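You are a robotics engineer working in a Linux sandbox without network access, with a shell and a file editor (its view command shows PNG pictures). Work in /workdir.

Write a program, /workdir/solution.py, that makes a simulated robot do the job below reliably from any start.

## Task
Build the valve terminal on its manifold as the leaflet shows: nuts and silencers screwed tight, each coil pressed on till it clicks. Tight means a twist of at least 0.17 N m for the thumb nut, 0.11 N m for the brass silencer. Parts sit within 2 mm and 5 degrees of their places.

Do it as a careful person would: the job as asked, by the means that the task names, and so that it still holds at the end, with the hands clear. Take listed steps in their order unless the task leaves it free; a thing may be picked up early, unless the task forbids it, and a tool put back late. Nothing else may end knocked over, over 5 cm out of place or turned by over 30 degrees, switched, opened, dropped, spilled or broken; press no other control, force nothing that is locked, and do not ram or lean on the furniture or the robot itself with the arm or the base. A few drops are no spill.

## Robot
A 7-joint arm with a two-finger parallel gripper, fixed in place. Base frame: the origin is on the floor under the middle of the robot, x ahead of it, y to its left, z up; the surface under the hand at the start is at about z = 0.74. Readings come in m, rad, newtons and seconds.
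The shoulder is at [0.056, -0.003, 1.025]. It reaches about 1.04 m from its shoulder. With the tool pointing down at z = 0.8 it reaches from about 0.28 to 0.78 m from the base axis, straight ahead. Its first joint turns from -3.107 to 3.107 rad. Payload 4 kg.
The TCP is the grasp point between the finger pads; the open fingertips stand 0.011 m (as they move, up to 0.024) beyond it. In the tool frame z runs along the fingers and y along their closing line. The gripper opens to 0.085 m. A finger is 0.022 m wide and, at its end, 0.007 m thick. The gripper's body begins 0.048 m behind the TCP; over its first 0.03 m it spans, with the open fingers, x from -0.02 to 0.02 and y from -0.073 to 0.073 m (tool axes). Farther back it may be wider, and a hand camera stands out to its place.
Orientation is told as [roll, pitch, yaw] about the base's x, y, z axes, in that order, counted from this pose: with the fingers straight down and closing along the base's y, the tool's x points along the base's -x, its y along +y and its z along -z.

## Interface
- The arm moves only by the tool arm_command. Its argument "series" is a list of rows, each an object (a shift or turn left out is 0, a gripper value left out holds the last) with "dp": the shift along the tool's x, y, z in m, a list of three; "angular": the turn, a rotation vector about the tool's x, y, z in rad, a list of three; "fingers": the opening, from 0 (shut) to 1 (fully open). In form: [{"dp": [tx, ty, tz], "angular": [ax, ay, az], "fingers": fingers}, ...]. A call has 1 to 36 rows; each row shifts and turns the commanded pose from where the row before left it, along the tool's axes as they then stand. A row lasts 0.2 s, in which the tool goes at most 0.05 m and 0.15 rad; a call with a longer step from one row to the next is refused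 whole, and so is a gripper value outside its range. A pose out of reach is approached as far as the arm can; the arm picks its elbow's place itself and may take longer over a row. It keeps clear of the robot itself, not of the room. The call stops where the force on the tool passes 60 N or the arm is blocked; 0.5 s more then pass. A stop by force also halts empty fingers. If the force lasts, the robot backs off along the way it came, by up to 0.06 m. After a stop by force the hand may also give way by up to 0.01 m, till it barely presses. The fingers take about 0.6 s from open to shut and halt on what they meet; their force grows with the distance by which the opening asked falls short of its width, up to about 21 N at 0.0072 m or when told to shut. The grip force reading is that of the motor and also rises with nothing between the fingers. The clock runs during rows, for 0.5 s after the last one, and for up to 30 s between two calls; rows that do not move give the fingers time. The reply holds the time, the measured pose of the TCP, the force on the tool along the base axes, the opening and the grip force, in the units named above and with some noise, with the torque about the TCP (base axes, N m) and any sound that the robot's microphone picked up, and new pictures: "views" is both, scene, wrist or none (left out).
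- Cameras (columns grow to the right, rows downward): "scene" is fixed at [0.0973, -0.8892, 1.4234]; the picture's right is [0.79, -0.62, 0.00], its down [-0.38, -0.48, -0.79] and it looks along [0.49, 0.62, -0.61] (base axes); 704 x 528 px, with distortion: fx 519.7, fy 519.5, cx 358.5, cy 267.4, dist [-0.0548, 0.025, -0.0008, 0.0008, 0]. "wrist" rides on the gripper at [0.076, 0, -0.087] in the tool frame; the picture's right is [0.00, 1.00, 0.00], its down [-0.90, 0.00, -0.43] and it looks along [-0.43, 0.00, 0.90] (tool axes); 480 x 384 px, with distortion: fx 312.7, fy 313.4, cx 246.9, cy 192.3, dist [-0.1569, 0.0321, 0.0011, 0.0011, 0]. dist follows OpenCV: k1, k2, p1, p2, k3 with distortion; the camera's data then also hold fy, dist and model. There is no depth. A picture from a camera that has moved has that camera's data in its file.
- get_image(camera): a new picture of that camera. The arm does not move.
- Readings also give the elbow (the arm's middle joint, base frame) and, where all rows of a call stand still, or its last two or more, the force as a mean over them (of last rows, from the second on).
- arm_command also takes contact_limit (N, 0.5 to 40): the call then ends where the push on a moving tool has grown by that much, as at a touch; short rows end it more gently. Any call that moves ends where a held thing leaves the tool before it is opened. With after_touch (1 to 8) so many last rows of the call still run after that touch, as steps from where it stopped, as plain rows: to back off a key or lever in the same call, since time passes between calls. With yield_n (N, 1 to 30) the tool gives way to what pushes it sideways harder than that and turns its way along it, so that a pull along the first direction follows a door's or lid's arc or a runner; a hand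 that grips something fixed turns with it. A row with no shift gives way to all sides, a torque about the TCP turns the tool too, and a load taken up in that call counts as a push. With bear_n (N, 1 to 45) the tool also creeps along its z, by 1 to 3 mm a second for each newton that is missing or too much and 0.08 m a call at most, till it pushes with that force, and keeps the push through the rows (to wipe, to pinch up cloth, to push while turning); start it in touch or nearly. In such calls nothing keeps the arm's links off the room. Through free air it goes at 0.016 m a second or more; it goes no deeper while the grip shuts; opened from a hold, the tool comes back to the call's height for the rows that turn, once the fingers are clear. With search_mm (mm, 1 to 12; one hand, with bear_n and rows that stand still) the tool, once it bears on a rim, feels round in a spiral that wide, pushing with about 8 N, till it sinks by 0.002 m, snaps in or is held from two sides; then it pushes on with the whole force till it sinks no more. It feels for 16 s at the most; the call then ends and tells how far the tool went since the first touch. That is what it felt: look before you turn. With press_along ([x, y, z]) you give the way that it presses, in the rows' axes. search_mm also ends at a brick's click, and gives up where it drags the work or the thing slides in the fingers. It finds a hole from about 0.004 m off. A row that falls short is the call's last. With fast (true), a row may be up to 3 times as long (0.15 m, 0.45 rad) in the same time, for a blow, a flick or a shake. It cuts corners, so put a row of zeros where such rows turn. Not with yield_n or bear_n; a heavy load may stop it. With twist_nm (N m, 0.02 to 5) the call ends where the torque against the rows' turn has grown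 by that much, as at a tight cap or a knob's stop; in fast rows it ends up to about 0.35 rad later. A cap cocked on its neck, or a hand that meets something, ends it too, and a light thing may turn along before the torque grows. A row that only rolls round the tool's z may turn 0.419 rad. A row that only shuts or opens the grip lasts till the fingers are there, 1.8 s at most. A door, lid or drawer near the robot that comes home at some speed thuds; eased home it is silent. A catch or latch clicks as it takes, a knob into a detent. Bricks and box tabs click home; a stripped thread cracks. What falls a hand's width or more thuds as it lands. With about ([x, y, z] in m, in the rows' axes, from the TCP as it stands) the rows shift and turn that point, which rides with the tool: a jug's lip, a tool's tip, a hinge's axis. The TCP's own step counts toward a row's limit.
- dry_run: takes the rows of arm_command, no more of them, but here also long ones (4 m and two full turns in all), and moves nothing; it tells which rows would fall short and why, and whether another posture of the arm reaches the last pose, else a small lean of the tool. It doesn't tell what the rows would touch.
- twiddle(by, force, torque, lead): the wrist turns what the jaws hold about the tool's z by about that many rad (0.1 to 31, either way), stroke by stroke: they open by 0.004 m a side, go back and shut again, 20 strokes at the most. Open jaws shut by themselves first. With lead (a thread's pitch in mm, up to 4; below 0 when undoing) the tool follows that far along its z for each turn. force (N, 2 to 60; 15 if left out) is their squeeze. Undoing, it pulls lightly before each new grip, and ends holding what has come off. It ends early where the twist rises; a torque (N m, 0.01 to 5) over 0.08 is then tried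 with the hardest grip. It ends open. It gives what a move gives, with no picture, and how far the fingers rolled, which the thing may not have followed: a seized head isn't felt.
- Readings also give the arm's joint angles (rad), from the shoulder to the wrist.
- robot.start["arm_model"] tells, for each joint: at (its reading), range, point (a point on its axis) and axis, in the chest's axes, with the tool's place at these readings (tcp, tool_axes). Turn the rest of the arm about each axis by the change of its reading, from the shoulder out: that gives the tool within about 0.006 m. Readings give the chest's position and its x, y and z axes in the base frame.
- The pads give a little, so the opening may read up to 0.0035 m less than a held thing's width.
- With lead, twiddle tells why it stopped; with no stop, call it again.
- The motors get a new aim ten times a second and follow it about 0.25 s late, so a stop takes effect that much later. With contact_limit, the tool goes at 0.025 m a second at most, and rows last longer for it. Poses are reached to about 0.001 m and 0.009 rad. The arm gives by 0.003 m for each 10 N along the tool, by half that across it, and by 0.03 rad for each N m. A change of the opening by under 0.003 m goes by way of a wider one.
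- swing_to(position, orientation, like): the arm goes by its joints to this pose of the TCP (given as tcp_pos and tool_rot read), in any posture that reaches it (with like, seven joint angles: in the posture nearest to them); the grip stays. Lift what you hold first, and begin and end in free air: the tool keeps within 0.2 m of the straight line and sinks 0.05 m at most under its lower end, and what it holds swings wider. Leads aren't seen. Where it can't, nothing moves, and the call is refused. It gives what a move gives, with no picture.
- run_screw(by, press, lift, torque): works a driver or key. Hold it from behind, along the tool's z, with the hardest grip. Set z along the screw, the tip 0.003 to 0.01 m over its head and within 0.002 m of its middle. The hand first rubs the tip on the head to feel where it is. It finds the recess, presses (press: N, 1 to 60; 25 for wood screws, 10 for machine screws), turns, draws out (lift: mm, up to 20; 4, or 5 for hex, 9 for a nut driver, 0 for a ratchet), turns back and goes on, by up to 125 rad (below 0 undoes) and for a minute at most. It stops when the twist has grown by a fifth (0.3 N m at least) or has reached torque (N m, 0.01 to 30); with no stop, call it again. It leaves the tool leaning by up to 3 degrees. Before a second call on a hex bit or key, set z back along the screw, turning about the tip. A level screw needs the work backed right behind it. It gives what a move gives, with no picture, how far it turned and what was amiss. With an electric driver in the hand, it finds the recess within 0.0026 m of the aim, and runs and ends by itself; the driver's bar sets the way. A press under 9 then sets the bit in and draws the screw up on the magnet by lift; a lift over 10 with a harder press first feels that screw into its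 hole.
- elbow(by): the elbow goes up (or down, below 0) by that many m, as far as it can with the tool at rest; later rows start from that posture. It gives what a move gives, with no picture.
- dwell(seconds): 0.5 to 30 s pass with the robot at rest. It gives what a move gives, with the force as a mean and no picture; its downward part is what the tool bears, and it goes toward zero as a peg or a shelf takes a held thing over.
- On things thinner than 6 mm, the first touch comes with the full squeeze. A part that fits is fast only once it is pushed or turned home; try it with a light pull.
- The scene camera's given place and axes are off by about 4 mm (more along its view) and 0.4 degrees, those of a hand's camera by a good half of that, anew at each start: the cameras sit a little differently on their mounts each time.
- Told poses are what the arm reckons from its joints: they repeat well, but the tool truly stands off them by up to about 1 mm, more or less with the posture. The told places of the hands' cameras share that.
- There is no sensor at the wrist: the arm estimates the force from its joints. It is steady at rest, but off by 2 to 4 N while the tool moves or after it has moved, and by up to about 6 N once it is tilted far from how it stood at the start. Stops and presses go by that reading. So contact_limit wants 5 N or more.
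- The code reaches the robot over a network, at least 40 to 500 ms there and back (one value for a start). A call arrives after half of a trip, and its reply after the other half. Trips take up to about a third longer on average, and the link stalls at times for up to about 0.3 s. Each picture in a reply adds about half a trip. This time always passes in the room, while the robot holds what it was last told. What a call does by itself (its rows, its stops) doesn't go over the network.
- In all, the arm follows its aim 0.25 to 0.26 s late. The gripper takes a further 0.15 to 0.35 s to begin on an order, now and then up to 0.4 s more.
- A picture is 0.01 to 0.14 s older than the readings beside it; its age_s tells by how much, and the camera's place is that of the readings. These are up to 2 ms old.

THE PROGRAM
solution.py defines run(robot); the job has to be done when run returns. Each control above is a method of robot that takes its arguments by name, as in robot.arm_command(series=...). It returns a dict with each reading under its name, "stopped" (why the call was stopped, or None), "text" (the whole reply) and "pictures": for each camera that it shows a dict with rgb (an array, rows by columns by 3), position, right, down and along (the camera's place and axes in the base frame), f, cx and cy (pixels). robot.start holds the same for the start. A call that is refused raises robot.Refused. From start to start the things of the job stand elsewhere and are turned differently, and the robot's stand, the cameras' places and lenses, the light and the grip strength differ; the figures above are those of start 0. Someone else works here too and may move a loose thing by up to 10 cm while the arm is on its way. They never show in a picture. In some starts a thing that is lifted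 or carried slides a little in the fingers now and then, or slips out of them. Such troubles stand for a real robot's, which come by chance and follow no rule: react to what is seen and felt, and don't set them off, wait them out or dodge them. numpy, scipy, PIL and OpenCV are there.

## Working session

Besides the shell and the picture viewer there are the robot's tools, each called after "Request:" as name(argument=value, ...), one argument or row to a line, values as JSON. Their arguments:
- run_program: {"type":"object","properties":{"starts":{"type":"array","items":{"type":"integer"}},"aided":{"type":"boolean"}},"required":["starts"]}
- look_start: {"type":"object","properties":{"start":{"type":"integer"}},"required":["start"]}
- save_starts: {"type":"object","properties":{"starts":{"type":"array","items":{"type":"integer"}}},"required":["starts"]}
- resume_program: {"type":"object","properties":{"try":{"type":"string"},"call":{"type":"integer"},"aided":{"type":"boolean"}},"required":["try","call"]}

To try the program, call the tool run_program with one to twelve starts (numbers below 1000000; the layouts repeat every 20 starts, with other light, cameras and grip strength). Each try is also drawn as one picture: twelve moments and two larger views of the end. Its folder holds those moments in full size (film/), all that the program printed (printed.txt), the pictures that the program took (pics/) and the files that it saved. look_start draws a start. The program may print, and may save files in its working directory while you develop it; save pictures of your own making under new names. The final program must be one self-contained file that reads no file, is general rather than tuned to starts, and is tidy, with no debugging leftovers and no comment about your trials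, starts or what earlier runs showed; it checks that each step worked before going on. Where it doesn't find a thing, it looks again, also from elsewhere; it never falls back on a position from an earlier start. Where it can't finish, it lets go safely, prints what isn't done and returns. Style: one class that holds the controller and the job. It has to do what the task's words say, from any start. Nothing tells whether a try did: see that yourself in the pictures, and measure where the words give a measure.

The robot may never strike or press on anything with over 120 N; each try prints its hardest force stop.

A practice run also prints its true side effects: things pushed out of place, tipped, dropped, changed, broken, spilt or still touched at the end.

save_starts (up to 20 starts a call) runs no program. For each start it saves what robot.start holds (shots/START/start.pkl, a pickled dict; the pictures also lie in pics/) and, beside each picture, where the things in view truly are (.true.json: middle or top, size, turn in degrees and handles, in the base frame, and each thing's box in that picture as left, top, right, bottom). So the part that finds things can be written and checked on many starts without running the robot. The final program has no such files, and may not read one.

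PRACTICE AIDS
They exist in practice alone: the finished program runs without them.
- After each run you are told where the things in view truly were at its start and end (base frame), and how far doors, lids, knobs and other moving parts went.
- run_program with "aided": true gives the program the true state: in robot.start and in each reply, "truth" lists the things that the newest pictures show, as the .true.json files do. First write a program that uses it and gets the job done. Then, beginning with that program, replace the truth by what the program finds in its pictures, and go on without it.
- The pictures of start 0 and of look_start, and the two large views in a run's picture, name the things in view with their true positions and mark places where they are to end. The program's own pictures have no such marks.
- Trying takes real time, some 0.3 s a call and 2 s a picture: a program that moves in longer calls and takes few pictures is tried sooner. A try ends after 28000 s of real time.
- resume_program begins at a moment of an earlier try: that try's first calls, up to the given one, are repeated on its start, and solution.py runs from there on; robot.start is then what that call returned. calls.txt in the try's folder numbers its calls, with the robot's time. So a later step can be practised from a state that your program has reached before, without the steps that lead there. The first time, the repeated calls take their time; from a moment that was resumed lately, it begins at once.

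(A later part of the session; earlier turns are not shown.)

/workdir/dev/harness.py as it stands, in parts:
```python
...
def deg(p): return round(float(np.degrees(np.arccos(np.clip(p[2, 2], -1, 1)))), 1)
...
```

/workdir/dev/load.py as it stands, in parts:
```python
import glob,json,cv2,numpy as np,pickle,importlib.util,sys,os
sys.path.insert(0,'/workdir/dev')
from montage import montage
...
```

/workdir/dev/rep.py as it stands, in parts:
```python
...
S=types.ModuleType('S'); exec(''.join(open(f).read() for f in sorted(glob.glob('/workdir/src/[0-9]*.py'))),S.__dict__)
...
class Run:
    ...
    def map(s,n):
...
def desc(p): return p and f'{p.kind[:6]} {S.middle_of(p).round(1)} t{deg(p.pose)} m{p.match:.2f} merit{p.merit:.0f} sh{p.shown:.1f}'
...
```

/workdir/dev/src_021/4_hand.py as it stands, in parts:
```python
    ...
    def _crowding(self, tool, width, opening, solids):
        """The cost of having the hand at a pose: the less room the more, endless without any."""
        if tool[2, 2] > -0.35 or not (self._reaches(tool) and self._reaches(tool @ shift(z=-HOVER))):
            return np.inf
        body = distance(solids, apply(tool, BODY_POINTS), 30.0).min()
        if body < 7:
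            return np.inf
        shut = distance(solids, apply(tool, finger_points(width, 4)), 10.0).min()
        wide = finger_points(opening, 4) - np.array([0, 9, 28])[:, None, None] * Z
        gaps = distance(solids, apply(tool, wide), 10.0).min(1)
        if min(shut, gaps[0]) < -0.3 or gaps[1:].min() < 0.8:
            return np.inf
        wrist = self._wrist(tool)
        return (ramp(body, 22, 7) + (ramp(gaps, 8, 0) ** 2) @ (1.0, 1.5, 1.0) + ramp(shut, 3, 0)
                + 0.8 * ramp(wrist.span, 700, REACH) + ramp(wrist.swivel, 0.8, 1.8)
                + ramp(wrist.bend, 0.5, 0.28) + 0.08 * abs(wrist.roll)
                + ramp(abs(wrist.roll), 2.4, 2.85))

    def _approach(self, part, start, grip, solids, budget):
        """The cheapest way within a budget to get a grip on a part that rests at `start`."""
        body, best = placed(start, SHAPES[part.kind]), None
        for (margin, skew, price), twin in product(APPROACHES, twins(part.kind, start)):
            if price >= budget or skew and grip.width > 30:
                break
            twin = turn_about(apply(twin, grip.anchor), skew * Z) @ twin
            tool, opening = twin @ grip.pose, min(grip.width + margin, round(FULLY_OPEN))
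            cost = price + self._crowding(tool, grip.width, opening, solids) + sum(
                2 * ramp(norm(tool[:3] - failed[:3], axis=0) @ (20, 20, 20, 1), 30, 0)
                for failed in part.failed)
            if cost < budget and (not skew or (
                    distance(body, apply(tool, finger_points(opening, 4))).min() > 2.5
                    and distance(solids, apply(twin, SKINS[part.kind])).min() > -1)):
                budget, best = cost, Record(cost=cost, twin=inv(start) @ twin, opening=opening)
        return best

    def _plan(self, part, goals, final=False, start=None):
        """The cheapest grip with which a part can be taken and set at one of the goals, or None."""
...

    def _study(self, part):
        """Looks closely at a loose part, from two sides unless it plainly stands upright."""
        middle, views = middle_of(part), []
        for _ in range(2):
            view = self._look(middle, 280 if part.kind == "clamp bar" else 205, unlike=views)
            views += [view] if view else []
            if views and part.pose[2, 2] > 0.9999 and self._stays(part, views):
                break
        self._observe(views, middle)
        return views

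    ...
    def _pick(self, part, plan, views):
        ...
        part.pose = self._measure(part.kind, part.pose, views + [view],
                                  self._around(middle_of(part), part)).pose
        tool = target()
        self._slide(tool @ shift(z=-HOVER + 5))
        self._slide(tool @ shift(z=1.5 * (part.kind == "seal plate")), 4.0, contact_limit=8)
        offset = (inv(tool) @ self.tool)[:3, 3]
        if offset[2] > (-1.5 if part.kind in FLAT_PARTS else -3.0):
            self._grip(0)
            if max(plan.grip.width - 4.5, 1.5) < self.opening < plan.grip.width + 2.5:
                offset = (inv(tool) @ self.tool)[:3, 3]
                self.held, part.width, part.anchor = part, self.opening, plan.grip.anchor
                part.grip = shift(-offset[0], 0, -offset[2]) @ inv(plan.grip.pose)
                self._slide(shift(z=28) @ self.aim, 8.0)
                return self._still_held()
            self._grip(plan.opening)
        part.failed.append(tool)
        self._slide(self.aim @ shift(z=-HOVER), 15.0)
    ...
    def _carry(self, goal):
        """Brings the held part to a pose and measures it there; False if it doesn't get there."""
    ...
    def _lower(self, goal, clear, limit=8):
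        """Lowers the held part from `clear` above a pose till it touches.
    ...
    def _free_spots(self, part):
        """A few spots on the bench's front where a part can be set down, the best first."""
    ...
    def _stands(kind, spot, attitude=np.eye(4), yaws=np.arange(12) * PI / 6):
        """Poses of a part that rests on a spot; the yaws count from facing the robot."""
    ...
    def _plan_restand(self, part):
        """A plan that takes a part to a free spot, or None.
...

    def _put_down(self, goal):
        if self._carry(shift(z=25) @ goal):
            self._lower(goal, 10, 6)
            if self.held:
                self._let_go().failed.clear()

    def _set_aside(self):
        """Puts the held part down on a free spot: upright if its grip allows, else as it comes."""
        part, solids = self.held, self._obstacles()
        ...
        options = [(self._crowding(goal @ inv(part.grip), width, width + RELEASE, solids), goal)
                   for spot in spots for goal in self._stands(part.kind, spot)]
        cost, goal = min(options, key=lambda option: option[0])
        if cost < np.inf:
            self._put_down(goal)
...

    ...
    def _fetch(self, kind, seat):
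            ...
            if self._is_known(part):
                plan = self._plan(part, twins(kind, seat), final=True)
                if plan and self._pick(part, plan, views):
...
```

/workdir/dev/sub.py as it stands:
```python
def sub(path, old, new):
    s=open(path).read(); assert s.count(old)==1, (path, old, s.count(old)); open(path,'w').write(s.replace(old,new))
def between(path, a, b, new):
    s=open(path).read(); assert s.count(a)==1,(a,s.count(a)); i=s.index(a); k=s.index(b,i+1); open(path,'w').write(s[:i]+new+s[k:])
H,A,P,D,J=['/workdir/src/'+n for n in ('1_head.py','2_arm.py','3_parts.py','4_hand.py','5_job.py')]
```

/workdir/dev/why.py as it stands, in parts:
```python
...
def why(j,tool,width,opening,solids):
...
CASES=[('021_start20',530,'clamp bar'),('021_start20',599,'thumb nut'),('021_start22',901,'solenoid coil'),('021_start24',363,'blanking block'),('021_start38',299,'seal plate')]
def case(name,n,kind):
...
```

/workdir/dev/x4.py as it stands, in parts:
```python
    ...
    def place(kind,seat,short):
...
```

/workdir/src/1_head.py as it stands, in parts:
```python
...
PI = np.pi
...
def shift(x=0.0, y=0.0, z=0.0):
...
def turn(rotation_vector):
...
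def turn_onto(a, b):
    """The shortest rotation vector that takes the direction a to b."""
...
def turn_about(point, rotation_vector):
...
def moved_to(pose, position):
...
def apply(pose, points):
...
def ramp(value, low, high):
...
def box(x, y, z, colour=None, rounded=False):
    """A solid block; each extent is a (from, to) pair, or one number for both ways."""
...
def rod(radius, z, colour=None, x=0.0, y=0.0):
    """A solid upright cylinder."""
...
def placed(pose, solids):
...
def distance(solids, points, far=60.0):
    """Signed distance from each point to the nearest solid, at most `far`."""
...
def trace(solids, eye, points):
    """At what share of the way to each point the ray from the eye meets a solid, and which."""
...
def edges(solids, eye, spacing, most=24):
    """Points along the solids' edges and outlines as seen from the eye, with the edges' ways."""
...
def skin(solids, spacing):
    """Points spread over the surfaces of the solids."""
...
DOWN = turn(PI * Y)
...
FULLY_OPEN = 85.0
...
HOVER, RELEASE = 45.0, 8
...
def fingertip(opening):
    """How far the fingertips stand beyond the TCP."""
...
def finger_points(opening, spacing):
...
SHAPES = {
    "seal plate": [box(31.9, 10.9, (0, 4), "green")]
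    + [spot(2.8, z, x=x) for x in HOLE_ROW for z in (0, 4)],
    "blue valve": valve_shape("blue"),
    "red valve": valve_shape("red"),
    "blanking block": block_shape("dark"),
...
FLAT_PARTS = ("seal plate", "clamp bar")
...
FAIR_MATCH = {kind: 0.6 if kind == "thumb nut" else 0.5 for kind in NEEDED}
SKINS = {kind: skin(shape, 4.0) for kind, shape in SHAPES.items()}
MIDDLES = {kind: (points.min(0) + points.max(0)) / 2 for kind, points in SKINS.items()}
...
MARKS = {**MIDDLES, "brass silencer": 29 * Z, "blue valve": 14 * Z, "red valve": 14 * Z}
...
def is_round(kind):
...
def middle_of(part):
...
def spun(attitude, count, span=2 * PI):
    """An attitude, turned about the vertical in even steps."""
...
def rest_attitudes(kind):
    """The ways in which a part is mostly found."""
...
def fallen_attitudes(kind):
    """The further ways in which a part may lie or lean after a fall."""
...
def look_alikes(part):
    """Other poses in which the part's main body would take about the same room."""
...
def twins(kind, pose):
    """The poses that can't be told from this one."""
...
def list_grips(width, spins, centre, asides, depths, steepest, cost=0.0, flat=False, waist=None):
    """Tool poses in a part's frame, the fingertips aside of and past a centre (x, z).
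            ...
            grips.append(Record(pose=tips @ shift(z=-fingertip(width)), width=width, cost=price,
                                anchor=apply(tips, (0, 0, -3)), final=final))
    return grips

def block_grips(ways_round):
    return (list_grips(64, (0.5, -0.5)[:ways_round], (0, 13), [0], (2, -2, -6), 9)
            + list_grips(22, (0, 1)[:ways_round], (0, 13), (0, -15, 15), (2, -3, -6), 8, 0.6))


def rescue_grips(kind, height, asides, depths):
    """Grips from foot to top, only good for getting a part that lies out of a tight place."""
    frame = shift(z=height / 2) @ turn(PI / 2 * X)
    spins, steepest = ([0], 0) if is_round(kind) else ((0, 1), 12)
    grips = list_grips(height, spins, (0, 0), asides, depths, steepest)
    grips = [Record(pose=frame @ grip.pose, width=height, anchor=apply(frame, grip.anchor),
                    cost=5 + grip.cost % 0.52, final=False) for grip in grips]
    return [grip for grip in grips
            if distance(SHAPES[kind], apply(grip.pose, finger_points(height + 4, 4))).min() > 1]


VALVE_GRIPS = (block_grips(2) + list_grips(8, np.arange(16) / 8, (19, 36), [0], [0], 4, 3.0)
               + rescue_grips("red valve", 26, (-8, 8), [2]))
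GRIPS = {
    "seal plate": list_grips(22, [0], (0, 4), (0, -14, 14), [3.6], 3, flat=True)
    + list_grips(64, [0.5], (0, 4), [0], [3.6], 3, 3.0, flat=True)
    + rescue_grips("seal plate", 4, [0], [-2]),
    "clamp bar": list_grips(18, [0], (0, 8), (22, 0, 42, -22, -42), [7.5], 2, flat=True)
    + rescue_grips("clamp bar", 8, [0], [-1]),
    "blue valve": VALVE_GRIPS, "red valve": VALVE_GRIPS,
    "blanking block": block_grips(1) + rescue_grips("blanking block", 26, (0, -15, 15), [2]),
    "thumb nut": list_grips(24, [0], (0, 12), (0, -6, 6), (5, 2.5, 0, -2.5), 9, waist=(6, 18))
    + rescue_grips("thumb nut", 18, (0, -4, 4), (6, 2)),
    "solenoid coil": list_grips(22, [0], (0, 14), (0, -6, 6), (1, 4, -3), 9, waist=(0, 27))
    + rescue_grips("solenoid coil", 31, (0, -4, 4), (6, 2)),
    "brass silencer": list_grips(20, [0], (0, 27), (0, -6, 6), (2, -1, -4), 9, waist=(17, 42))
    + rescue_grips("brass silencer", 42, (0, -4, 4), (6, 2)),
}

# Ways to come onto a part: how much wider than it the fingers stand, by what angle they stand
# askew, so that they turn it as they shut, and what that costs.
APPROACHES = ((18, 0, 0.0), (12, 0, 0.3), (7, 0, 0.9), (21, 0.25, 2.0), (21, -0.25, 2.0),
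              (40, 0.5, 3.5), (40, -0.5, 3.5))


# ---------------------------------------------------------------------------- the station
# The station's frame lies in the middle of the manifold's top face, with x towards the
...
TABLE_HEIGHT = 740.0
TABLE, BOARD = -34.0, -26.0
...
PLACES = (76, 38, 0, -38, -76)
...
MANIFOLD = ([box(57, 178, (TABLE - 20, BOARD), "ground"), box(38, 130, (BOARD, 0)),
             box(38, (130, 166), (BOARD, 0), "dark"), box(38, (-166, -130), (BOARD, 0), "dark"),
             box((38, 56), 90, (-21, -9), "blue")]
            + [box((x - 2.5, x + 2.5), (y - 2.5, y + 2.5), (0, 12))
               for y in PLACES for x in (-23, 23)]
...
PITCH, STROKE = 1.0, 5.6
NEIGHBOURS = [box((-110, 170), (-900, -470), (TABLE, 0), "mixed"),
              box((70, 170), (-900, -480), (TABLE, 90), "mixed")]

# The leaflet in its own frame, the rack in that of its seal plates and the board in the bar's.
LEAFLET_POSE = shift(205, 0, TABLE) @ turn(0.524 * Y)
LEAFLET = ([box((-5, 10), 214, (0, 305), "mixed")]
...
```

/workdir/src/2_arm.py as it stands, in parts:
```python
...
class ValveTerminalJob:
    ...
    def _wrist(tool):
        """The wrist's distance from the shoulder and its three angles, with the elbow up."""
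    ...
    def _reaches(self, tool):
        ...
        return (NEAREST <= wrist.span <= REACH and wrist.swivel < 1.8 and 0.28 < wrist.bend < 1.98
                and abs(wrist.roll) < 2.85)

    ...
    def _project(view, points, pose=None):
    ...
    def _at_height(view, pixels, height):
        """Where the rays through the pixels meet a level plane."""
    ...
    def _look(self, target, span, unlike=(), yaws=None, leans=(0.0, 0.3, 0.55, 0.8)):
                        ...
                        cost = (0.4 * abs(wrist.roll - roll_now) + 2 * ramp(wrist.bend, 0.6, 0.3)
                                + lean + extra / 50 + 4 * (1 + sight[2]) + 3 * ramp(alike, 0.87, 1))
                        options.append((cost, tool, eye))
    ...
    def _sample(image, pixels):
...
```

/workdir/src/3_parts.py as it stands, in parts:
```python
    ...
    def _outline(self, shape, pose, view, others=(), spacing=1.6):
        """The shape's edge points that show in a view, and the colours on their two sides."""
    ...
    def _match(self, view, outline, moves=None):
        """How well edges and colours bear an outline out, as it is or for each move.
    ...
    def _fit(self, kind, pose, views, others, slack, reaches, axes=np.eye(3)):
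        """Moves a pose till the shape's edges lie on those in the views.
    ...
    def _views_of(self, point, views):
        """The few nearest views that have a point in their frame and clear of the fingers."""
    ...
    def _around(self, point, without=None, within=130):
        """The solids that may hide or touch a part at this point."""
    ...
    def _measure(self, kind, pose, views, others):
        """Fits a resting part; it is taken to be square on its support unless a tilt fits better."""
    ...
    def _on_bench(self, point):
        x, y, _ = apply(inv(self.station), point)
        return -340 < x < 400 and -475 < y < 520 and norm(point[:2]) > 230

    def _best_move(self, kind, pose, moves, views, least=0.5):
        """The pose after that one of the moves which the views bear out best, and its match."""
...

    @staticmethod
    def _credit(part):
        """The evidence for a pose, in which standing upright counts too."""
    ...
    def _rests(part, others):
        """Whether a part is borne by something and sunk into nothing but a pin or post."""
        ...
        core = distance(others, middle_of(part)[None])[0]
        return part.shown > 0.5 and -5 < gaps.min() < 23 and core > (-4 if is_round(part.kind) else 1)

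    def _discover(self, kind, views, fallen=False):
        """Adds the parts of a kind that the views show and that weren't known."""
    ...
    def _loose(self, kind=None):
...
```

View /tmp/m.png

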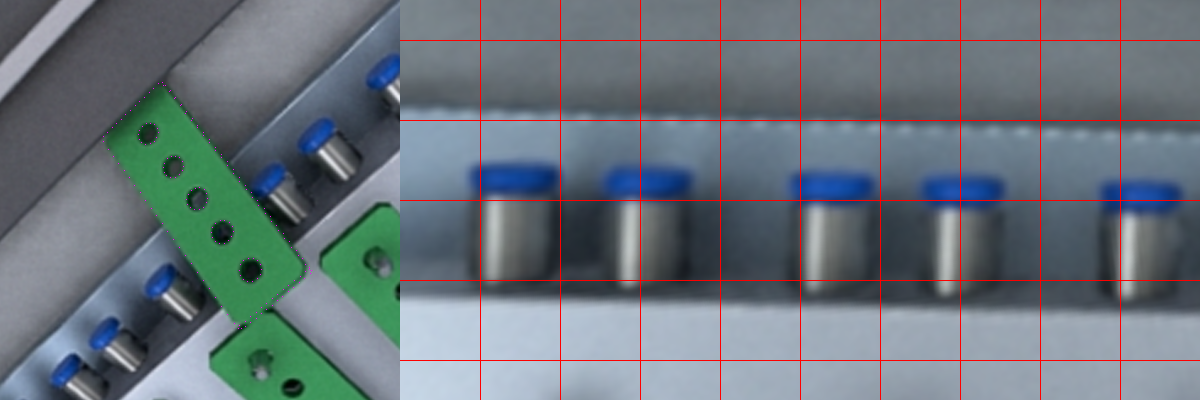

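```bash
cd /workdir; export OMP_NUM_THREADS=1 OPENBLAS_NUM_THREADS=1; cat > /tmp/e.py <<'E'
import sys; sys.path.insert(0,'/workdir/dev')
from sub import *
between(P,'    def _best_move(self','    @staticmethod\n    def _credit','''    def _filling(self, kind, pose, moves, view):
        """For each move, how much of the part would show in its colours, less how much not."""
        solids, size = placed(pose, SHAPES[kind]), np.ptp(SKINS[kind], axis=0)
        ticks = np.arange(-norm(size) / 2, norm(size) / 2, 3.5)
        grid = np.stack(np.meshgrid(ticks, ticks), -1).reshape(-1, 2)
        points = apply(pose, MIDDLES[kind]) + grid @ view.pose[:3, :2].T
        hits = trace([s for s in solids if s.half[2] > 0.5], view.pose[:3, 3], points)[1]
        total = 0.0
        for index, s in enumerate(s for s in solids if s.half[2] > 0.5):
            if s.colour in view.maps and np.any(hits == index):
                pixels = self._project(view, points[hits == index, None] + moves)
                total += (2 * self._sample(view.maps[s.colour], pixels) - 1).sum(0)
        return total * 3.5 ** 2 / np.sort(size)[1:].prod()

    def _best_move(self, kind, pose, moves, views, least=0.5, rough=False):
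        """The pose after that one of the moves which the views bear out best, and its match.

        For a rough pose the coloured area counts besides the edges.
        """
        total, shown = -norm(moves, axis=1) / 1000, 0.0
        for view in views:
            outline = self._outline(SHAPES[kind], pose, view, view.hand, 2.5)
            if outline.share > least:
                filling = self._filling(kind, pose, moves, view) if rough else 0
                total = total + outline.share * (self._match(view, outline, moves)[0] + 0.5 * filling)
                shown += outline.share
        return shift(*moves[total.argmax()]) @ pose, total.max() / max(shown, 1.6 * least)

    def _home_in(self, kind, pose, views, rough):
        """Tries ever smaller turns of a part that isn't upright, each with its best shift."""
        for angle, span in ((0.2, 6.0), (0.1, 3.0), (0.05, 1.5)):
            ticks = np.linspace(-span, span, 7)
            moves = np.stack(np.meshgrid(ticks, ticks, ticks[1::2]), -1).reshape(-1, 3)
            for axis in range(2 if is_round(kind) else 3):
                turned = [turn_about(apply(pose, MIDDLES[kind]), a * pose[:3, axis]) @ pose
                          for a in (0, angle, -angle)]
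                pose = max((self._best_move(kind, p, moves, views, rough=rough and span > 2)
                            for p in turned), key=lambda trial: trial[1])[0]
        return pose

    def _identify(self, kind, view, pixel, views, fallen=False):
        """The part of this kind that best explains what shows about a pixel, or None."""
        eye, ground = view.pose[:3, 3], self._at_height(view, pixel, TABLE_HEIGHT)[0]
        others, rise = self._around(ground), MARKS[kind][2]
        share = trace(others, eye - rise * Z, ground[None] - rise * Z)[0][0]
        middle = eye + min(share, 1.0) * (ground - eye)
        views, length = self._views_of(middle, views), SHAPES[kind][0].half[0]
        ticks = np.linspace(-1, 1, 13) * (8.5 if is_round(kind) else 16 if fallen else 13)
        grid = np.stack(np.meshgrid(ticks, ticks, [0]), -1).reshape(-1, 3)
        trials = []
        for attitude in rest_attitudes(kind) + (fallen_attitudes(kind) if fallen else []):
            centred = attitude @ shift(*-MARKS[kind])
            height = middle[2] - rise - apply(centred, SKINS[kind])[:, 2].min()
            pose = shift(*self._at_height(view, pixel, height)[0]) @ centred
            pose, match = self._best_move(kind, pose, grid, [view], rough=fallen)
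            trials.append((match + 0.1 * (attitude[2, 2] > 0.99), pose))
        trials.sort(key=lambda trial: -trial[0])
        heights = np.arange(-36, 37, 1.5) if fallen else np.arange(-9, 24, 1.5)
        found = []
        for match, pose in trials[:7 if fallen else 4]:
            if match > max(FAIR_MATCH[kind] - 0.14, trials[0][0] - 0.15):
                for _ in range(1 if is_round(kind) else 2):
                    pose = self._fit(kind, pose, [view], others, (8, 8, 1, 0.005, 0.005, 0.3), (4, 2))
                    sight = eye - apply(pose, MIDDLES[kind])
                    ways = [np.outer(heights, sight / sight[2])]
                    if not is_round(kind):
                        ways.append(np.outer(np.arange(-0.6 * length, 0.6 * length, 1.5), pose[:3, 0]))
                    for moves in ways:
                        pose = self._best_move(kind, pose, moves, views, rough=fallen)[0]
                if abs(pose[2, 2]) < 0.99 and (fallen or match > trials[0][0] - 0.08):
                    pose = self._home_in(kind, pose, views, fallen)
                found.append(self._measure(kind, pose, views, others))
        if found and max(part.match for part in found) > 0.4:
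            best = max(found, key=lambda part: part.merit)
            found += [self._measure(kind, pose, views, others) for pose in look_alikes(best)]
        found = [part for part in found if self._rests(part, others)]
        return max(found, key=self._credit, default=None)

''')
sub(H,'''             box(38, (130, 166), (BOARD, 0), "dark"), box(38, (-166, -130), (BOARD, 0), "dark"),
             box((38, 56), 90, (-21, -9), "blue")]
''','''             box(38, (130, 166), (BOARD, 0), "dark"), box(38, (-166, -130), (BOARD, 0), "dark")]
            + [box((38, 53.5), (y - 13, y + 13), (-19, -10), "blue") for y in PLACES]
''')
between(H,'NEIGHBOURS = [','\n# The leaflet in its own','''
# The kit of the next workplace, with its leaflet.
NEIGHBOURS = [box((-86, 154), (-900, -459), (TABLE - 20, BOARD), "ground"),
              box((-68, 50), (-900, -485), (TABLE, -4), "mixed"),
              rod(25, (TABLE, -6), "mixed", 110, -510), rod(13, (TABLE, 90), "mixed", 110, -510),
              box((-86, 154), (-900, -560), (TABLE, 70), "mixed"),
              box((190, 400), (-1000, -555), (TABLE, 270), "mixed")]
''')
sub(P,'return -340 < x < 400 and -475 < y < 520 and','return -380 < x < 400 and abs(y) < 560 and')
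sub(P,'''        return part.shown > 0.5 and -5 < gaps.min() < 23 and''','''        return part.shown > 0.5 and -6.5 < gaps.min() < 23 and''')
E
python /tmp/e.py; cat >> dev/rep.py <<'E'
_init=Run.__init__
def _fresh(s,name):
    _init(s,name); j=s.j; j.fixtures['manifold']=S.placed(j.station,S.MANIFOLD); j.fixtures['neighbours']=S.placed(j.station,S.NEIGHBOURS)
Run.__init__=_fresh
E
timeout 500 python dev/f1.py
```

```text
021_start32 (132, 135) seal plate True [1, 1]
    seal p [635.5 221.3 756.7] t43.7 m0.69 merit246 sh1.9
   time 6.8
    [{'name': 'seal plate', 'centre': [0.635, 0.222, 0.757], 'size': [0.022, 0.064, 0.004], 'yaw': 67.0, 'tilt': 137, 'foot_top_z': [0.748, 0.766]}]
021_start32 (189, 192, 195, 198) seal plate True [1, 1, 1, 1]
    seal p [635.4 221.5 756.4] t43.1 m0.67 merit335 sh2.8
   time 25.9
    [{'name': 'seal plate', 'centre': [0.635, 0.222, 0.757], 'size': [0.022, 0.064, 0.004], 'yaw': 67.0, 'tilt': 137, 'foot_top_z': [0.748, 0.766]}]
021_start38 (287, 290, 293) seal plate True [1, 1, 1]
    seal p [ 618.4 -204.6  761.5] t40.2 m0.70 merit378 sh2.8
   time 6.6
    [{'name': 'seal plate', 'centre': [0.56, -0.152, 0.776], 'size': [0.022, 0.064, 0.004], 'yaw': 90.0, 'tilt': 180, 'foot_top_z': [0.774, 0.778]}, {'name': 'seal plate', 'centre': [0.619, -0.204, 0.761], 'size': [0.022, 0.064, 0.004], 'yaw': -91.0, 'tilt': 37, 'foot_top_z': [0.74, 0.782]}]
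021_start22 (595, 598, 601, 604) thumb nut True [9, 10, 17, 10]
    thumb  [576.7  30.2 791.3] t83.7 m0.76 merit48 sh1.5
   time 29.8
    []
021_start38 (800, 803, 806) solenoid coil True [0, 1, 2]
    soleno [ 650.2 -226.9  758.9] t90.0 m0.65 merit219 sh2.0
   time 1.4
    [{'name': 'solenoid coil', 'centre': [0.65, -0.225, 0.759], 'size': [0.022, 0.022, 0.027], 'yaw': 161.0, 'tilt': 88, 'foot_top_z': [0.744, 0.774]}]
```

View /tmp/m.png

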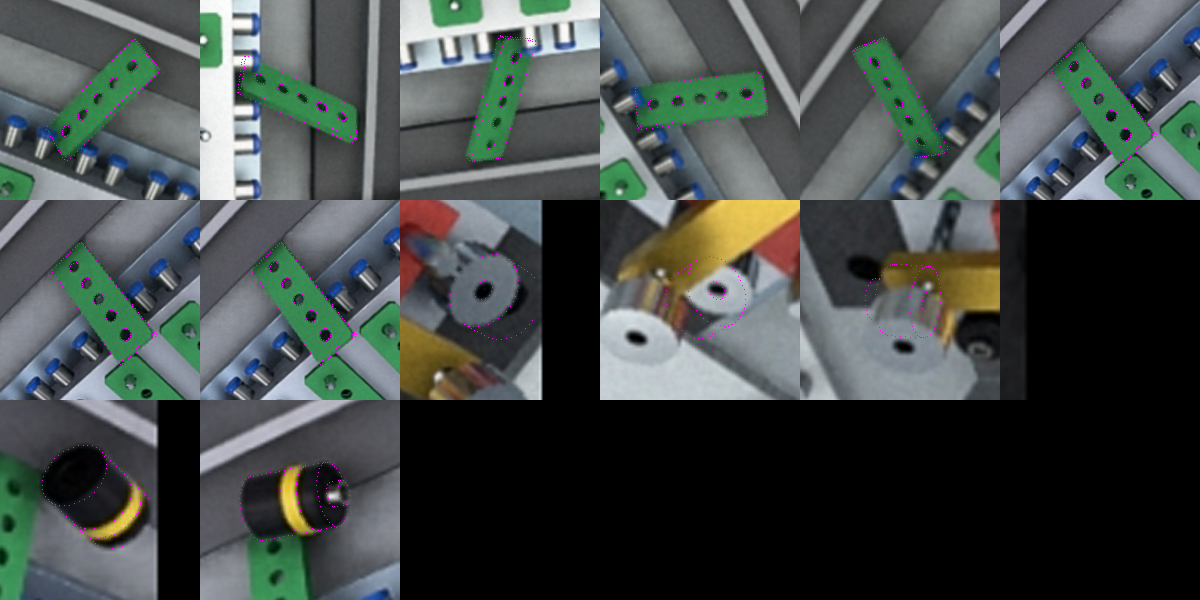

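```bash
cd /workdir; export OMP_NUM_THREADS=1 OPENBLAS_NUM_THREADS=1; cat > /tmp/e.py <<'E'
import sys; sys.path.insert(0,'/workdir/dev')
from sub import *
between(H,'def block_grips','# Ways to come onto a part','''def rescue_grips(kind, asides, depths, across=None):
    """Grips from any side that are only good for getting a part out of a tight place.

    The fingers close along the part's height, or `across` its width or length ("y" or "x").
    """
    frame = {None: turn(PI / 2 * X), "y": np.eye(4), "x": turn(PI / 2 * Z)}[across]
    width = round(np.ptp(SKINS[kind] @ frame[:3, 1]))
    middle = MIDDLES[kind] if is_round(kind) else SHAPES[kind][0].pose[:3, 3]
    if not is_round(kind):
        width = round(2 * abs(SHAPES[kind][0].half @ frame[:3, 1]))
    frame, grips = shift(*middle) @ frame, []
    spins, steepest = ([0], 0) if is_round(kind) else ((0, 1), 12)
    for grip in list_grips(width, spins, (0, 0), asides, depths, steepest):
        pose = frame @ grip.pose
        pads = apply(pose, [(x, 0, fingertip(width) - z) for x in range(-9, 10, 3) for z in (1, 3, 6)])
        if (distance(SHAPES[kind], pads) < 0).sum() > 1 and distance(
                SHAPES[kind], apply(pose, finger_points(width + 4, 4))).min() > 1:
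            grips.append(Record(pose=pose, width=width, anchor=apply(frame, grip.anchor),
                                cost=5 + grip.cost % 0.52, final=False))
    return grips


def block_grips(kind, ways_round):
    return (list_grips(64, (0.5, -0.5)[:ways_round], (0, 13), [0], (2, -2, -6), 9)
            + list_grips(22, (0, 1)[:ways_round], (0, 13), (0, -15, 15), (2, -3, -6), 8, 0.6)
            + rescue_grips(kind, (0, -15, 15), (2, -4)) + rescue_grips(kind, [0], (2, -5), "x")
            + rescue_grips(kind, (0, -28, 28), [-3], "y"))


VALVE_GRIPS = block_grips("red valve", 2) + list_grips(8, np.arange(16) / 8, (19, 36), [0], [0], 4, 3.0)
GRIPS = {
    "seal plate": list_grips(22, [0], (0, 4), (0, -14, 14), [3.6], 3, flat=True)
    + list_grips(64, [0.5], (0, 4), [0], [3.6], 3, 3.0, flat=True)
    + rescue_grips("seal plate", (0, -24, 24), [-2])
    + rescue_grips("seal plate", (0, -16, 16, -28, 28), (4, 1), "y"),
    "clamp bar": list_grips(18, [0], (0, 8), (22, 0, 42, -22, -42), [7.5], 2, flat=True)
    + rescue_grips("clamp bar", (0, -45, 45, -90, 90), [-1])
    + rescue_grips("clamp bar", (0, -65, 65, -85, 85, -105, 105), (3, 0), "y"),
    "blue valve": VALVE_GRIPS, "red valve": VALVE_GRIPS,
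    "blanking block": block_grips("blanking block", 1),
    "thumb nut": list_grips(24, [0], (0, 12), (0, -6, 6), (5, 2.5, 0, -2.5), 9, waist=(6, 18))
    + rescue_grips("thumb nut", (0, -4, 4), (6, 2)),
    "solenoid coil": list_grips(22, [0], (0, 14), (0, -6, 6), (1, 4, -3), 9, waist=(0, 27))
    + rescue_grips("solenoid coil", (0, -4, 4, -8, 8), (6, 2)),
    "brass silencer": list_grips(20, [0], (0, 27), (0, -6, 6), (2, -1, -4), 9, waist=(17, 42))
    + rescue_grips("brass silencer", (0, -4, 4, -8, 8), (6, 2)),
}

''')
sub(H,'''    width = round(np.ptp(SKINS[kind] @ frame[:3, 1]))
    middle = MIDDLES[kind] if is_round(kind) else SHAPES[kind][0].pose[:3, 3]
    if not is_round(kind):
        width = round(2 * abs(SHAPES[kind][0].half @ frame[:3, 1]))
    frame, grips = shift(*middle) @ frame, []
''','''    body = skin(SHAPES[kind] if is_round(kind) else SHAPES[kind][:1], 50)
    width = round(np.ptp(body @ frame[:3, 1]))
    frame, grips = shift(z=body[:, 2].max() / 2) @ frame, []
''')
E
python /tmp/e.py; cat > dev/why2.py <<'E'
from why import *
t=time.time(); print({k:len(g) for k,g in S.GRIPS.items()})
for name,n,kind in CASES+[('021_start32',195,'seal plate'),('021_start38',806,'solenoid coil')]:
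    r=Run(name); j=r.map(n); j.tool=r.snaps[r.index(n)]['tool']
    if kind=='seal plate' or n==806:
        j.parts=[p for p in j.parts if p.kind!=kind or p.built]; j._discover(kind,[r.view(n),r.view(n-3)],True)
    p=j._loose(kind)[0]; t=time.time(); plan=j._plan_restand(p)
    print(name,desc(p),plan and (round(plan.cost,1),plan.grip.width,plan.opening,plan.grip.anchor.round(),'lean',180-deg(p.pose@plan.twin@plan.grip.pose),'->',180-deg(plan.goal@plan.grip.pose),'goal tilt',deg(plan.goal)),round(time.time()-t,1))
E
time python -c "
import sys; sys.path.insert(0,'dev'); import rep"; timeout 550 python dev/why2.py
```

```text
real	0m4.346s
user	0m4.183s
sys	0m0.068s
```

```bash
cd /workdir; export OMP_NUM_THREADS=1 OPENBLAS_NUM_THREADS=1; (timeout 100 python -u -X faulthandler -c "
import faulthandler; faulthandler.dump_traceback_later(80)
import sys; sys.path.insert(0,'dev'); exec(open('dev/why2.py').read())") 2>&1 | tail -30
```

```text
{'seal plate': 654, 'clamp bar': 815, 'blue valve': 976, 'red valve': 976, 'blanking block': 744, 'thumb nut': 155, 'solenoid coil': 155, 'brass silencer': 121}
021_start20 clamp  [ 572.8 -375.8  744.3] t0.0 m0.75 merit0 sh1.0 None 52.7
021_start20 thumb  [ 741.2 -655.6  749.3] t0.0 m0.95 merit0 sh1.0 (np.float64(5.3), 24, 42, array([-6.,  0., 15.]), 'lean', 45.0, '->', 45.0, 'goal tilt', 0.0) 3.1
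Timeout (0:01:20)!
Thread 0x00007f3c8232b780 (most recent call first):
  File "<string>", line 118 in distance
  File "<string>", line 1332 in _crowding
  File "<string>", line 1354 in _approach
  File "<string>", line 1374 in _plan
  File "<string>", line 1527 in _plan_restand
  File "<string>", line 7 in <module>
  File "<string>", line 3 in <module>
```

```bash
cd /workdir; export OMP_NUM_THREADS=1 OPENBLAS_NUM_THREADS=1; cat > /tmp/e.py <<'E'
import sys; sys.path.insert(0,'/workdir/dev')
from sub import *
sub(H,'(0, -65, 65, -85, 85, -105, 105), (3, 0), "y")','(0, -70, 70, -100, 100, -118, 118), (3, -0.5), "y")')
between(D,'    def _approach(self','    def _study(self','''    def _approach(self, part, start, grip, solids):
        """The cheapest way to get a grip on a part that rests at `start`, or None."""
        body, best = placed(start, SHAPES[part.kind]), None
        poses = [twin for twin in twins(part.kind, start) if (twin @ grip.pose)[2, 2] < -0.35]
        for (margin, skew, price), twin in product(APPROACHES, poses):
            if best and price >= best.cost or skew and grip.width > 30:
                break
            twin = turn_about(apply(twin, grip.anchor), skew * Z) @ twin
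            tool, opening = twin @ grip.pose, min(grip.width + margin, round(FULLY_OPEN))
            cost = price + self._crowding(tool, grip.width, opening, solids) + sum(
                2 * ramp(norm(tool[:3] - failed[:3], axis=0) @ (20, 20, 20, 1), 30, 0)
                for failed in part.failed)
            if cost < (best.cost if best else np.inf) and (not skew or (
                    distance(body, apply(tool, finger_points(opening, 4))).min() > 2.5
                    and distance(solids, apply(twin, SKINS[part.kind])).min() > -1)):
                best = Record(cost=cost, twin=inv(start) @ twin, opening=opening)
        return best

    def _planner(self, part, start):
        """A function that finds the cheapest grip to take a part from `start` to one of some goals."""
        here, approaches = self._around(start[:3, 3], part, 280), {}

        def plan(goals, final=False):
            there, best = self._around(goals[0][:3, 3], part, 280), None
            for index, grip in enumerate(sorted(GRIPS[part.kind], key=lambda grip: grip.cost)):
                if best and grip.cost >= best.cost or final and not grip.final:
                    continue
                if index not in approaches:
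                    approaches[index] = self._approach(part, start, grip, here)
                approach = approaches[index]
                if not approach or best and grip.cost + approach.cost >= best.cost:
                    continue
                arrivals = [self._crowding(goal @ grip.pose, grip.width, grip.width + RELEASE, there)
                            for goal in goals]
                cost = grip.cost + approach.cost + min(arrivals)
                if cost < (best.cost if best else np.inf):
                    best = Record(cost=cost, grip=grip, twin=approach.twin, opening=approach.opening,
                                  goal=goals[int(np.argmin(arrivals))])
            return best

        return plan

''')
between(D,'    @staticmethod\n    def _stands','    def _put_down','''    def _stands(self, part, spot, attitude=np.eye(4), yaws=np.arange(12) * PI / 6):
        """The freest poses of a part that rests on a spot; the yaws count from facing the robot."""
        centred = moved_to(attitude, 0) @ shift(*-MIDDLES[part.kind])
        foot = spot - apply(centred, SKINS[part.kind])[:, 2].min() * Z
        poses = [shift(*foot) @ turn((np.arctan2(-spot[1], -spot[0]) + yaw) * Z) @ centred
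                 for yaw in yaws]
        solids = [s for s in self._around(spot, part, 150) if s.colour != "ground"]
        room = [distance(solids, apply(pose, SKINS[part.kind]), 12.0).min() for pose in poses]
        return [pose for pose, free in zip(poses, room) if free >= max(room) - 2]

    def _plan_restand(self, part):
        """A plan that takes a part to a free spot, or None.

        There it stands upright, or lies so that it can be stood up next, or lies as it did.
        """
        kind, spots, plan_to = part.kind, self._free_spots(part), self._planner(part, part.pose)
        for spot in spots:
            plan = plan_to(self._stands(part, spot))
            if plan:
                return plan
        if kind not in FLAT_PARTS and part.pose[2, 2] < 0.7:
            on_side = turn(PI / 2 * Y) @ turn((not is_round(kind)) * PI / 2 * Z)
            for spot in spots:
                for halfway in self._stands(part, spot, on_side, SIDEWAYS):
                    plan = plan_to([halfway, halfway @ turn(PI * Z)])
                    if plan and self._planner(part, halfway)(self._stands(part, spot)):
                        return plan
        x, y, _ = part.pose[:3, 2 * is_round(kind)]
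        righting = 0.4 * (kind in FLAT_PARTS) * turn_onto(part.pose[:3, 2], Z)
        attitude = turn(-np.arctan2(y, x) * Z) @ turn(righting) @ part.pose
        return (plan_to(self._stands(part, spots[0], attitude, SIDEWAYS))
                or plan_to(self._stands(part, spots[0], attitude)))

''')
sub(D,'for goal in self._stands(part.kind, spot)]','for goal in self._stands(part, spot)]')
sub(D,'plan = self._plan(part, twins(kind, seat), final=True)','plan = self._planner(part, part.pose)(twins(kind, seat), final=True)')
sub(H,'''              (40, 0.5, 3.5), (40, -0.5, 3.5))
''','''              (40, 0.5, 3.5), (40, -0.5, 3.5))
# The turns from facing the robot at which a lying part is easiest to stand up.
SIDEWAYS = (1.1, -1.1, 1.6, -1.6, 0.7, -0.7)
''')
E
python /tmp/e.py; timeout 400 python -u dev/why2.py
```

```text
{'seal plate': 654, 'clamp bar': 831, 'blue valve': 976, 'red valve': 976, 'blanking block': 744, 'thumb nut': 155, 'solenoid coil': 155, 'brass silencer': 121}
021_start20 clamp  [ 572.8 -375.8  744.3] t0.0 m0.75 merit0 sh1.0 (np.float64(6.3), 18, 36, array([118.,  -0.,   7.]), 'lean', 0.0, '->', 0.0, 'goal tilt', 0.0) 13.2
021_start20 thumb  [ 741.2 -655.6  749.3] t0.0 m0.95 merit0 sh1.0 (np.float64(5.3), 24, 42, array([-6.,  0., 15.]), 'lean', 45.0, '->', 45.0, 'goal tilt', 0.0) 3.5
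021_start22 soleno [632.3  94.1 750.9] t90.0 m0.62 merit0 sh1.0 None 20.3
021_start24 blanki [433.3 -84.6 753. ] t180.0 m0.81 merit0 sh1.0 (np.float64(6.8), 64, 82, array([0., 4., 6.]), 'lean', 30.0, '->', 60.0, 'goal tilt', 90.0) 2.2
021_start38 seal p [ 618.5 -204.8  761.8] t39.2 m0.71 merit256 sh1.9 (np.float64(5.6), 22, 40, array([3., 0., 9.]), 'lean', 9.300000000000011, '->', 30.0, 'goal tilt', 0.0) 8.5
021_start32 seal p [635.3 221.5 756.3] t43.9 m0.70 merit254 sh1.9 None 3.7
021_start38 soleno [ 650.2 -226.9  758.9] t90.0 m0.65 merit219 sh2.0 (np.float64(6.9), 22, 43, array([-2.,  0.,  8.]), 'lean', 0.0, '->', 0.0, 'goal tilt', 90.0) 15.8
```

```bash
cd /workdir; export OMP_NUM_THREADS=1 OPENBLAS_NUM_THREADS=1; cat > dev/why3.py <<'E'
from why import *
def show(j,p,maxlean,n=14):
    kind=p.kind; here=j._around(p.pose[:3,3],p,280); print(desc(p),S.apply(S.inv(j.station),S.middle_of(p)).round(),(S.inv(j.station)@p.pose)[:3,:3].round(2).tolist()); L=[]
    for g in S.GRIPS[kind]:
        for tw in S.twins(kind,p.pose):
            tool=tw@g.pose
            if 180-deg(tool)<maxlean:
                w=j._wrist(tool); op=g.width+7
                wide=S.finger_points(op,4)-np.array([0,9,28])[:,None,None]*S.Z
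                gaps=S.distance(here,S.apply(tool,wide),10.).min(1); b=S.distance(here,S.apply(tool,S.BODY_POINTS),30.).min()
                L.append((min(b-7,gaps[0]+.3,gaps[1:].min()-.8),g.width,g.anchor.round(),round(180-deg(tool)),why(j,tool,g.width,op,here),'body',b.round(1),gaps.round(1),'roll',round(w.roll,2),'bend',round(w.bend,2)))
    for l in sorted(L,key=lambda l:-l[0])[:n]: print('  ',*l[1:])
r,j,p=case('021_start22',901,'solenoid coil'); show(j,p,50)
print([(desc(q),q.built) for q in j.parts if np.linalg.norm(S.middle_of(q)-S.middle_of(p))<100])
r=Run('021_start32'); j=r.map(195); kind='seal plate'; j.parts=[p for p in j.parts if p.kind!=kind or p.built]; j._discover(kind,[r.view(195),r.view(192)],True); show(j,j._loose(kind)[0],70)
E
timeout 400 python -u dev/why3.py
```

```text
soleno [632.3  94.1 750.9] t90.0 m0.62 merit0 sh1.0 [ 72. -66. -23.] [[-0.0, -1.0, 0.05], [0.0, 0.05, 1.0], [-1.0, 0.0, 0.0]]
   31 [-4. -1. 16.] 30 reach body 30.0 [ 3.9  7.2 10. ] roll 2.95 bend 2.11
   31 [-0. -1. 16.] 15 reach body 30.0 [ 3.5  7.5 10. ] roll 2.97 bend 1.39
   31 [-0. -1. 16.] 0 reach body 20.6 [ 3.2  6.5 10. ] roll 2.93 bend 0.89
   31 [-4. -1. 16.] 15 reach body 30.0 [ 3.1  5.  10. ] roll 2.97 bend 1.37
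   31 [-0. -1. 16.] 30 reach body 30.0 [ 3.  4. 10.] roll 2.95 bend 2.1
   31 [ 0.  3. 16.] 0 reach body 16.9 [ 2.8  6.5 10. ] roll 2.93 bend 0.88
   31 [ 8. -1. 16.] 15 ok body 10.0 [ 5.1 10.   9.6] roll 2.77 bend 0.44
   31 [-4.  3. 16.] 30 reach body 30.0 [ 2.3  6.4 10. ] roll 2.95 bend 2.1
   31 [ 0.  3. 16.] 15 reach body 30.0 [ 1.9  4.2 10. ] roll 2.97 bend 1.38
   31 [-4.  3. 16.] 15 reach body 30.0 [ 1.6  4.  10. ] roll 2.97 bend 1.36
   31 [ 4. -1. 16.] 0 reach body 20.5 [ 1.5 10.  10. ] roll 2.93 bend 0.9
   31 [ 8. -1. 16.] 0 reach body 20.3 [ 1.5 10.  10. ] roll 2.93 bend 0.91
   31 [-4. -1. 16.] 0 reach body 20.0 [ 1.5  2.5 10. ] roll 2.93 bend 0.88
   31 [ 0.  3. 16.] 30 reach body 30.0 [ 0.7  2.5 10. ] roll 2.95 bend 2.1
[('seal p [560.2  84.  776.1] t0.0 m0.72 merit0 sh1.0', True), ('seal p [560.2 122.  776.1] t0.0 m0.73 merit0 sh1.0', True), ('blue v [560.2 122.  801.1] t0.0 m0.73 merit0 sh1.0', True), ('red va [560.2  84.  801.1] t0.0 m0.75 merit0 sh1.0', True), ('soleno [632.3  94.1 750.9] t90.0 m0.62 merit0 sh1.0', False), ('soleno [579.2 122.  819.6] t0.0 m0.78 merit0 sh1.0', True)]
seal p [635.3 221.5 756.3] t43.9 m0.70 merit254 sh1.9 [ 75.  12. -18.] [[-0.92, -0.29, 0.26], [0.39, -0.66, 0.64], [-0.02, 0.69, 0.72]]
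   4 [25. -5.  2.] 48 body body 3.8 [-0.9  5.2 10. ] roll -2.67 bend 1.04
   4 [-25.   5.   2.] 48 body body 3.8 [-0.9  5.2 10. ] roll -2.67 bend 1.04
   4 [-25.   5.   2.] 48 body body 3.8 [-0.9  5.2 10. ] roll 0.47 bend 1.04
   4 [25. -5.  2.] 48 body body 3.8 [-0.9  5.2 10. ] roll 0.47 bend 1.04
   22 [16.  0.  1.] 44 reach body 3.7 [-3.7 -0.3  7.1] roll -0.87 bend 2.15
   22 [-16.   0.   1.] 44 reach body 3.7 [-3.7 -0.3  7.1] roll 2.27 bend 2.15
   22 [-16.   0.   1.] 44 reach body 3.7 [-3.7 -0.3  7.1] roll -0.87 bend 2.15
   22 [16. -0.  1.] 44 reach body 3.7 [-3.7 -0.3  7.1] roll 2.27 bend 2.15
   22 [-1.  0.  4.] 46 reach body 4.9 [-3.7 -2.7  5.5] roll -0.9 bend 2.27
   22 [1. 0. 4.] 46 reach body 4.9 [-3.7 -2.7  5.5] roll 2.24 bend 2.27
   22 [ 1. -0.  4.] 46 reach body 4.9 [-3.7 -2.7  5.5] roll -0.9 bend 2.27
   22 [-1.  0.  4.] 46 reach body 4.9 [-3.7 -2.7  5.5] roll 2.24 bend 2.27
   22 [14.  0.  3.] 44 reach body 6.5 [-3.8 -0.9  5.5] roll 2.3 bend 2.14
   22 [-14.   0.   3.] 44 reach body 6.5 [-3.8 -0.9  5.5] roll -0.84 bend 2.14
```

```bash
cd /workdir; export OMP_NUM_THREADS=1 OPENBLAS_NUM_THREADS=1; cat > /tmp/e.py <<'E'
import sys; sys.path.insert(0,'/workdir/dev')
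from sub import *
between(H,'def rescue_grips','# Ways to come onto a part','''def block_grips(ways_round):
    return (list_grips(64, (0.5, -0.5)[:ways_round], (0, 13), [0], (2, -2, -6), 9)
            + list_grips(22, (0, 1)[:ways_round], (0, 13), (0, -15, 15), (2, -3, -6), 8, 0.6))


def rough_grips(kind, pose):
    """Grips that take a part in any pose by whatever comes between the pads.

    They cost more the less squarely the pads meet it, and only serve to get it into the open.
    """
    points, grips = skin(SHAPES[kind], 2.0) - MIDDLES[kind], []
    leans = [0 * Z] + [lean * apply(around, X) for lean in (0.3, 0.65) for around in spun(np.eye(4), 6)]
    for lean, level in product(leans, spun(DOWN, 24)):
        axes = moved_to(inv(pose) @ turn(lean) @ level, MIDDLES[kind])
        x, y, z = (points @ axes[:3, :3]).T
        for aside, depth in product(np.linspace(x.min(), x.max(), int(np.ptp(x) / 60) * 2 + 5),
                                    (3.5, 7, 12, 18)):
            tips = z[np.abs(x - aside) < 11].min() + depth
            beyond = np.maximum(np.abs(x - aside) - 11, z - tips)
            between = np.c_[x, y, z][beyond < 0]
            low, high = between[:, 1].min(), between[:, 1].max()
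            askew = (between[between[:, 1] > high - 1].mean(0)
                     - between[between[:, 1] < low + 1].mean(0))[[0, 2]]
            taper, width = np.ptp(y[beyond < 4]) - (high - low), int(high - low) + 1
            if width < 70 and taper < 5:
                tool = axes @ shift(aside, (low + high) / 2, tips)
                cost = (0.6 * taper + norm(askew) / 8 + 6 / depth + norm(lean)
                        + 2 * abs(aside) / np.ptp(x))
                grips.append(Record(pose=tool @ shift(z=-fingertip(width)), width=width, cost=cost,
                                    anchor=apply(tool, -3 * Z), final=False, rough=True))
    return grips


VALVE_GRIPS = block_grips(2) + list_grips(8, np.arange(16) / 8, (19, 36), [0], [0], 4, 3.0)
GRIPS = {
    "seal plate": list_grips(22, [0], (0, 4), (0, -14, 14), [3.6], 3, flat=True)
    + list_grips(64, [0.5], (0, 4), [0], [3.6], 3, 3.0, flat=True),
    "clamp bar": list_grips(18, [0], (0, 8), (22, 0, 42, -22, -42), [7.5], 2, flat=True),
    "blue valve": VALVE_GRIPS, "red valve": VALVE_GRIPS, "blanking block": block_grips(1),
    "thumb nut": list_grips(24, [0], (0, 12), (0, -6, 6), (5, 2.5, 0, -2.5), 9, waist=(6, 18)),
    "solenoid coil": list_grips(22, [0], (0, 14), (0, -6, 6), (1, 4, -3), 9, waist=(0, 27)),
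    "brass silencer": list_grips(20, [0], (0, 27), (0, -6, 6), (2, -1, -4), 9, waist=(17, 42)),
}

''')
sub(H,'anchor=apply(tips, (0, 0, -3)), final=final))','anchor=apply(tips, -3 * Z), final=final, rough=False))')
sub(D,'''        poses = [twin for twin in twins(part.kind, start) if (twin @ grip.pose)[2, 2] < -0.35]
        for (margin, skew, price), twin in product(APPROACHES, poses):
            if best and price >= best.cost or skew and grip.width > 30:
''','''        poses = [start] if grip.rough else twins(part.kind, start)
        for (margin, skew, price), twin in product(APPROACHES, poses):
            if best and price >= best.cost or skew and (grip.rough or grip.width > 30):
''')
sub(D,'''    def _planner(self, part, start):
''','''    def _planner(self, part, start, grips=None):
''')
sub(D,'''        here, approaches = self._around(start[:3, 3], part, 280), {}
''','''        here, approaches = self._around(start[:3, 3], part, 280), {}
        grips = sorted(GRIPS[part.kind] if grips is None else grips, key=lambda grip: grip.cost)
''')
sub(D,'enumerate(sorted(GRIPS[part.kind], key=lambda grip: grip.cost)):','enumerate(grips):')
sub(D,'''        return (plan_to(self._stands(part, spots[0], attitude, SIDEWAYS))
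                or plan_to(self._stands(part, spots[0], attitude)))
''','''        goals = self._stands(part, spots[0], attitude, SIDEWAYS)
        return plan_to(goals) or self._planner(part, part.pose, rough_grips(kind, part.pose))(goals)
''')
sub(D,'''            if max(plan.grip.width - 4.5, 1.5) < self.opening < plan.grip.width + 2.5:''','''            if (1.5 if plan.grip.rough else plan.grip.width - 4.5) < self.opening < plan.grip.width + 2.5:''')
sub(D,'''        if self._carry(shift(z=25) @ goal):
            self._lower(goal, 10, 6)
''','''        if self._carry(shift(z=25) @ goal):
            self._lower(goal, 20, 6)
''')
sub(A,'''                and abs(wrist.roll) < 2.85)''','''                and abs(wrist.roll) < 2.97)''')
sub(A,'''                                + lean + extra / 50 + 4 * (1 + sight[2]) + 3 * ramp(alike, 0.87, 1))''','''                                + 5 * ramp(abs(wrist.roll), 2.75, 2.97) + lean + extra / 50
                                + 4 * (1 + sight[2]) + 3 * ramp(alike, 0.87, 1))''')
sub(D,'''ramp(abs(wrist.roll), 2.4, 2.85))''','''ramp(abs(wrist.roll), 2.4, 2.85) + 4 * ramp(abs(wrist.roll), 2.8, 2.97))''')
E
python /tmp/e.py; timeout 400 python -u dev/why2.py
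```

```text
{'seal plate': 28, 'clamp bar': 25, 'blue valve': 564, 'red valve': 564, 'blanking block': 210, 'thumb nut': 149, 'solenoid coil': 145, 'brass silencer': 111}
021_start20 clamp  [ 572.8 -375.8  744.3] t0.0 m0.75 merit0 sh1.0 (np.float64(3.3), 19, 37, array([-121.,    0.,    8.]), 'lean', 0.0, '->', 0.0, 'goal tilt', 0.0) 18.9
021_start20 thumb  [ 741.2 -655.6  749.3] t0.0 m0.95 merit0 sh1.0 (np.float64(5.3), 24, 42, array([-6.,  0., 15.]), 'lean', 45.0, '->', 45.0, 'goal tilt', 0.0) 3.6
021_start22 soleno [632.3  94.1 750.9] t90.0 m0.62 merit0 sh1.0 (np.float64(1.1), 32, 50, array([-2.,  0., 15.]), 'lean', 0.0, '->', 0.0, 'goal tilt', 90.0) 37.7
021_start24 blanki [433.3 -84.6 753. ] t180.0 m0.81 merit0 sh1.0 (np.float64(8.6), 64, 82, array([-0., -4.,  9.]), 'lean', 45.0, '->', 45.0, 'goal tilt', 90.0) 1.9
021_start38 seal p [ 618.5 -204.8  761.8] t39.2 m0.71 merit256 sh1.9 (np.float64(5.6), 22, 40, array([3., 0., 9.]), 'lean', 9.300000000000011, '->', 30.0, 'goal tilt', 0.0) 0.4
021_start32 seal p [635.3 221.5 756.3] t43.9 m0.70 merit254 sh1.9 (np.float64(5.0), 6, 24, array([-5., 14.,  5.]), 'lean', 17.19999999999999, '->', 26.0, 'goal tilt', 26.4) 47.4
021_start38 soleno [ 650.2 -226.9  758.9] t90.0 m0.65 merit219 sh2.0 (np.float64(6.9), 22, 43, array([-2.,  0.,  8.]), 'lean', 0.0, '->', 0.0, 'goal tilt', 90.0) 27.7
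```

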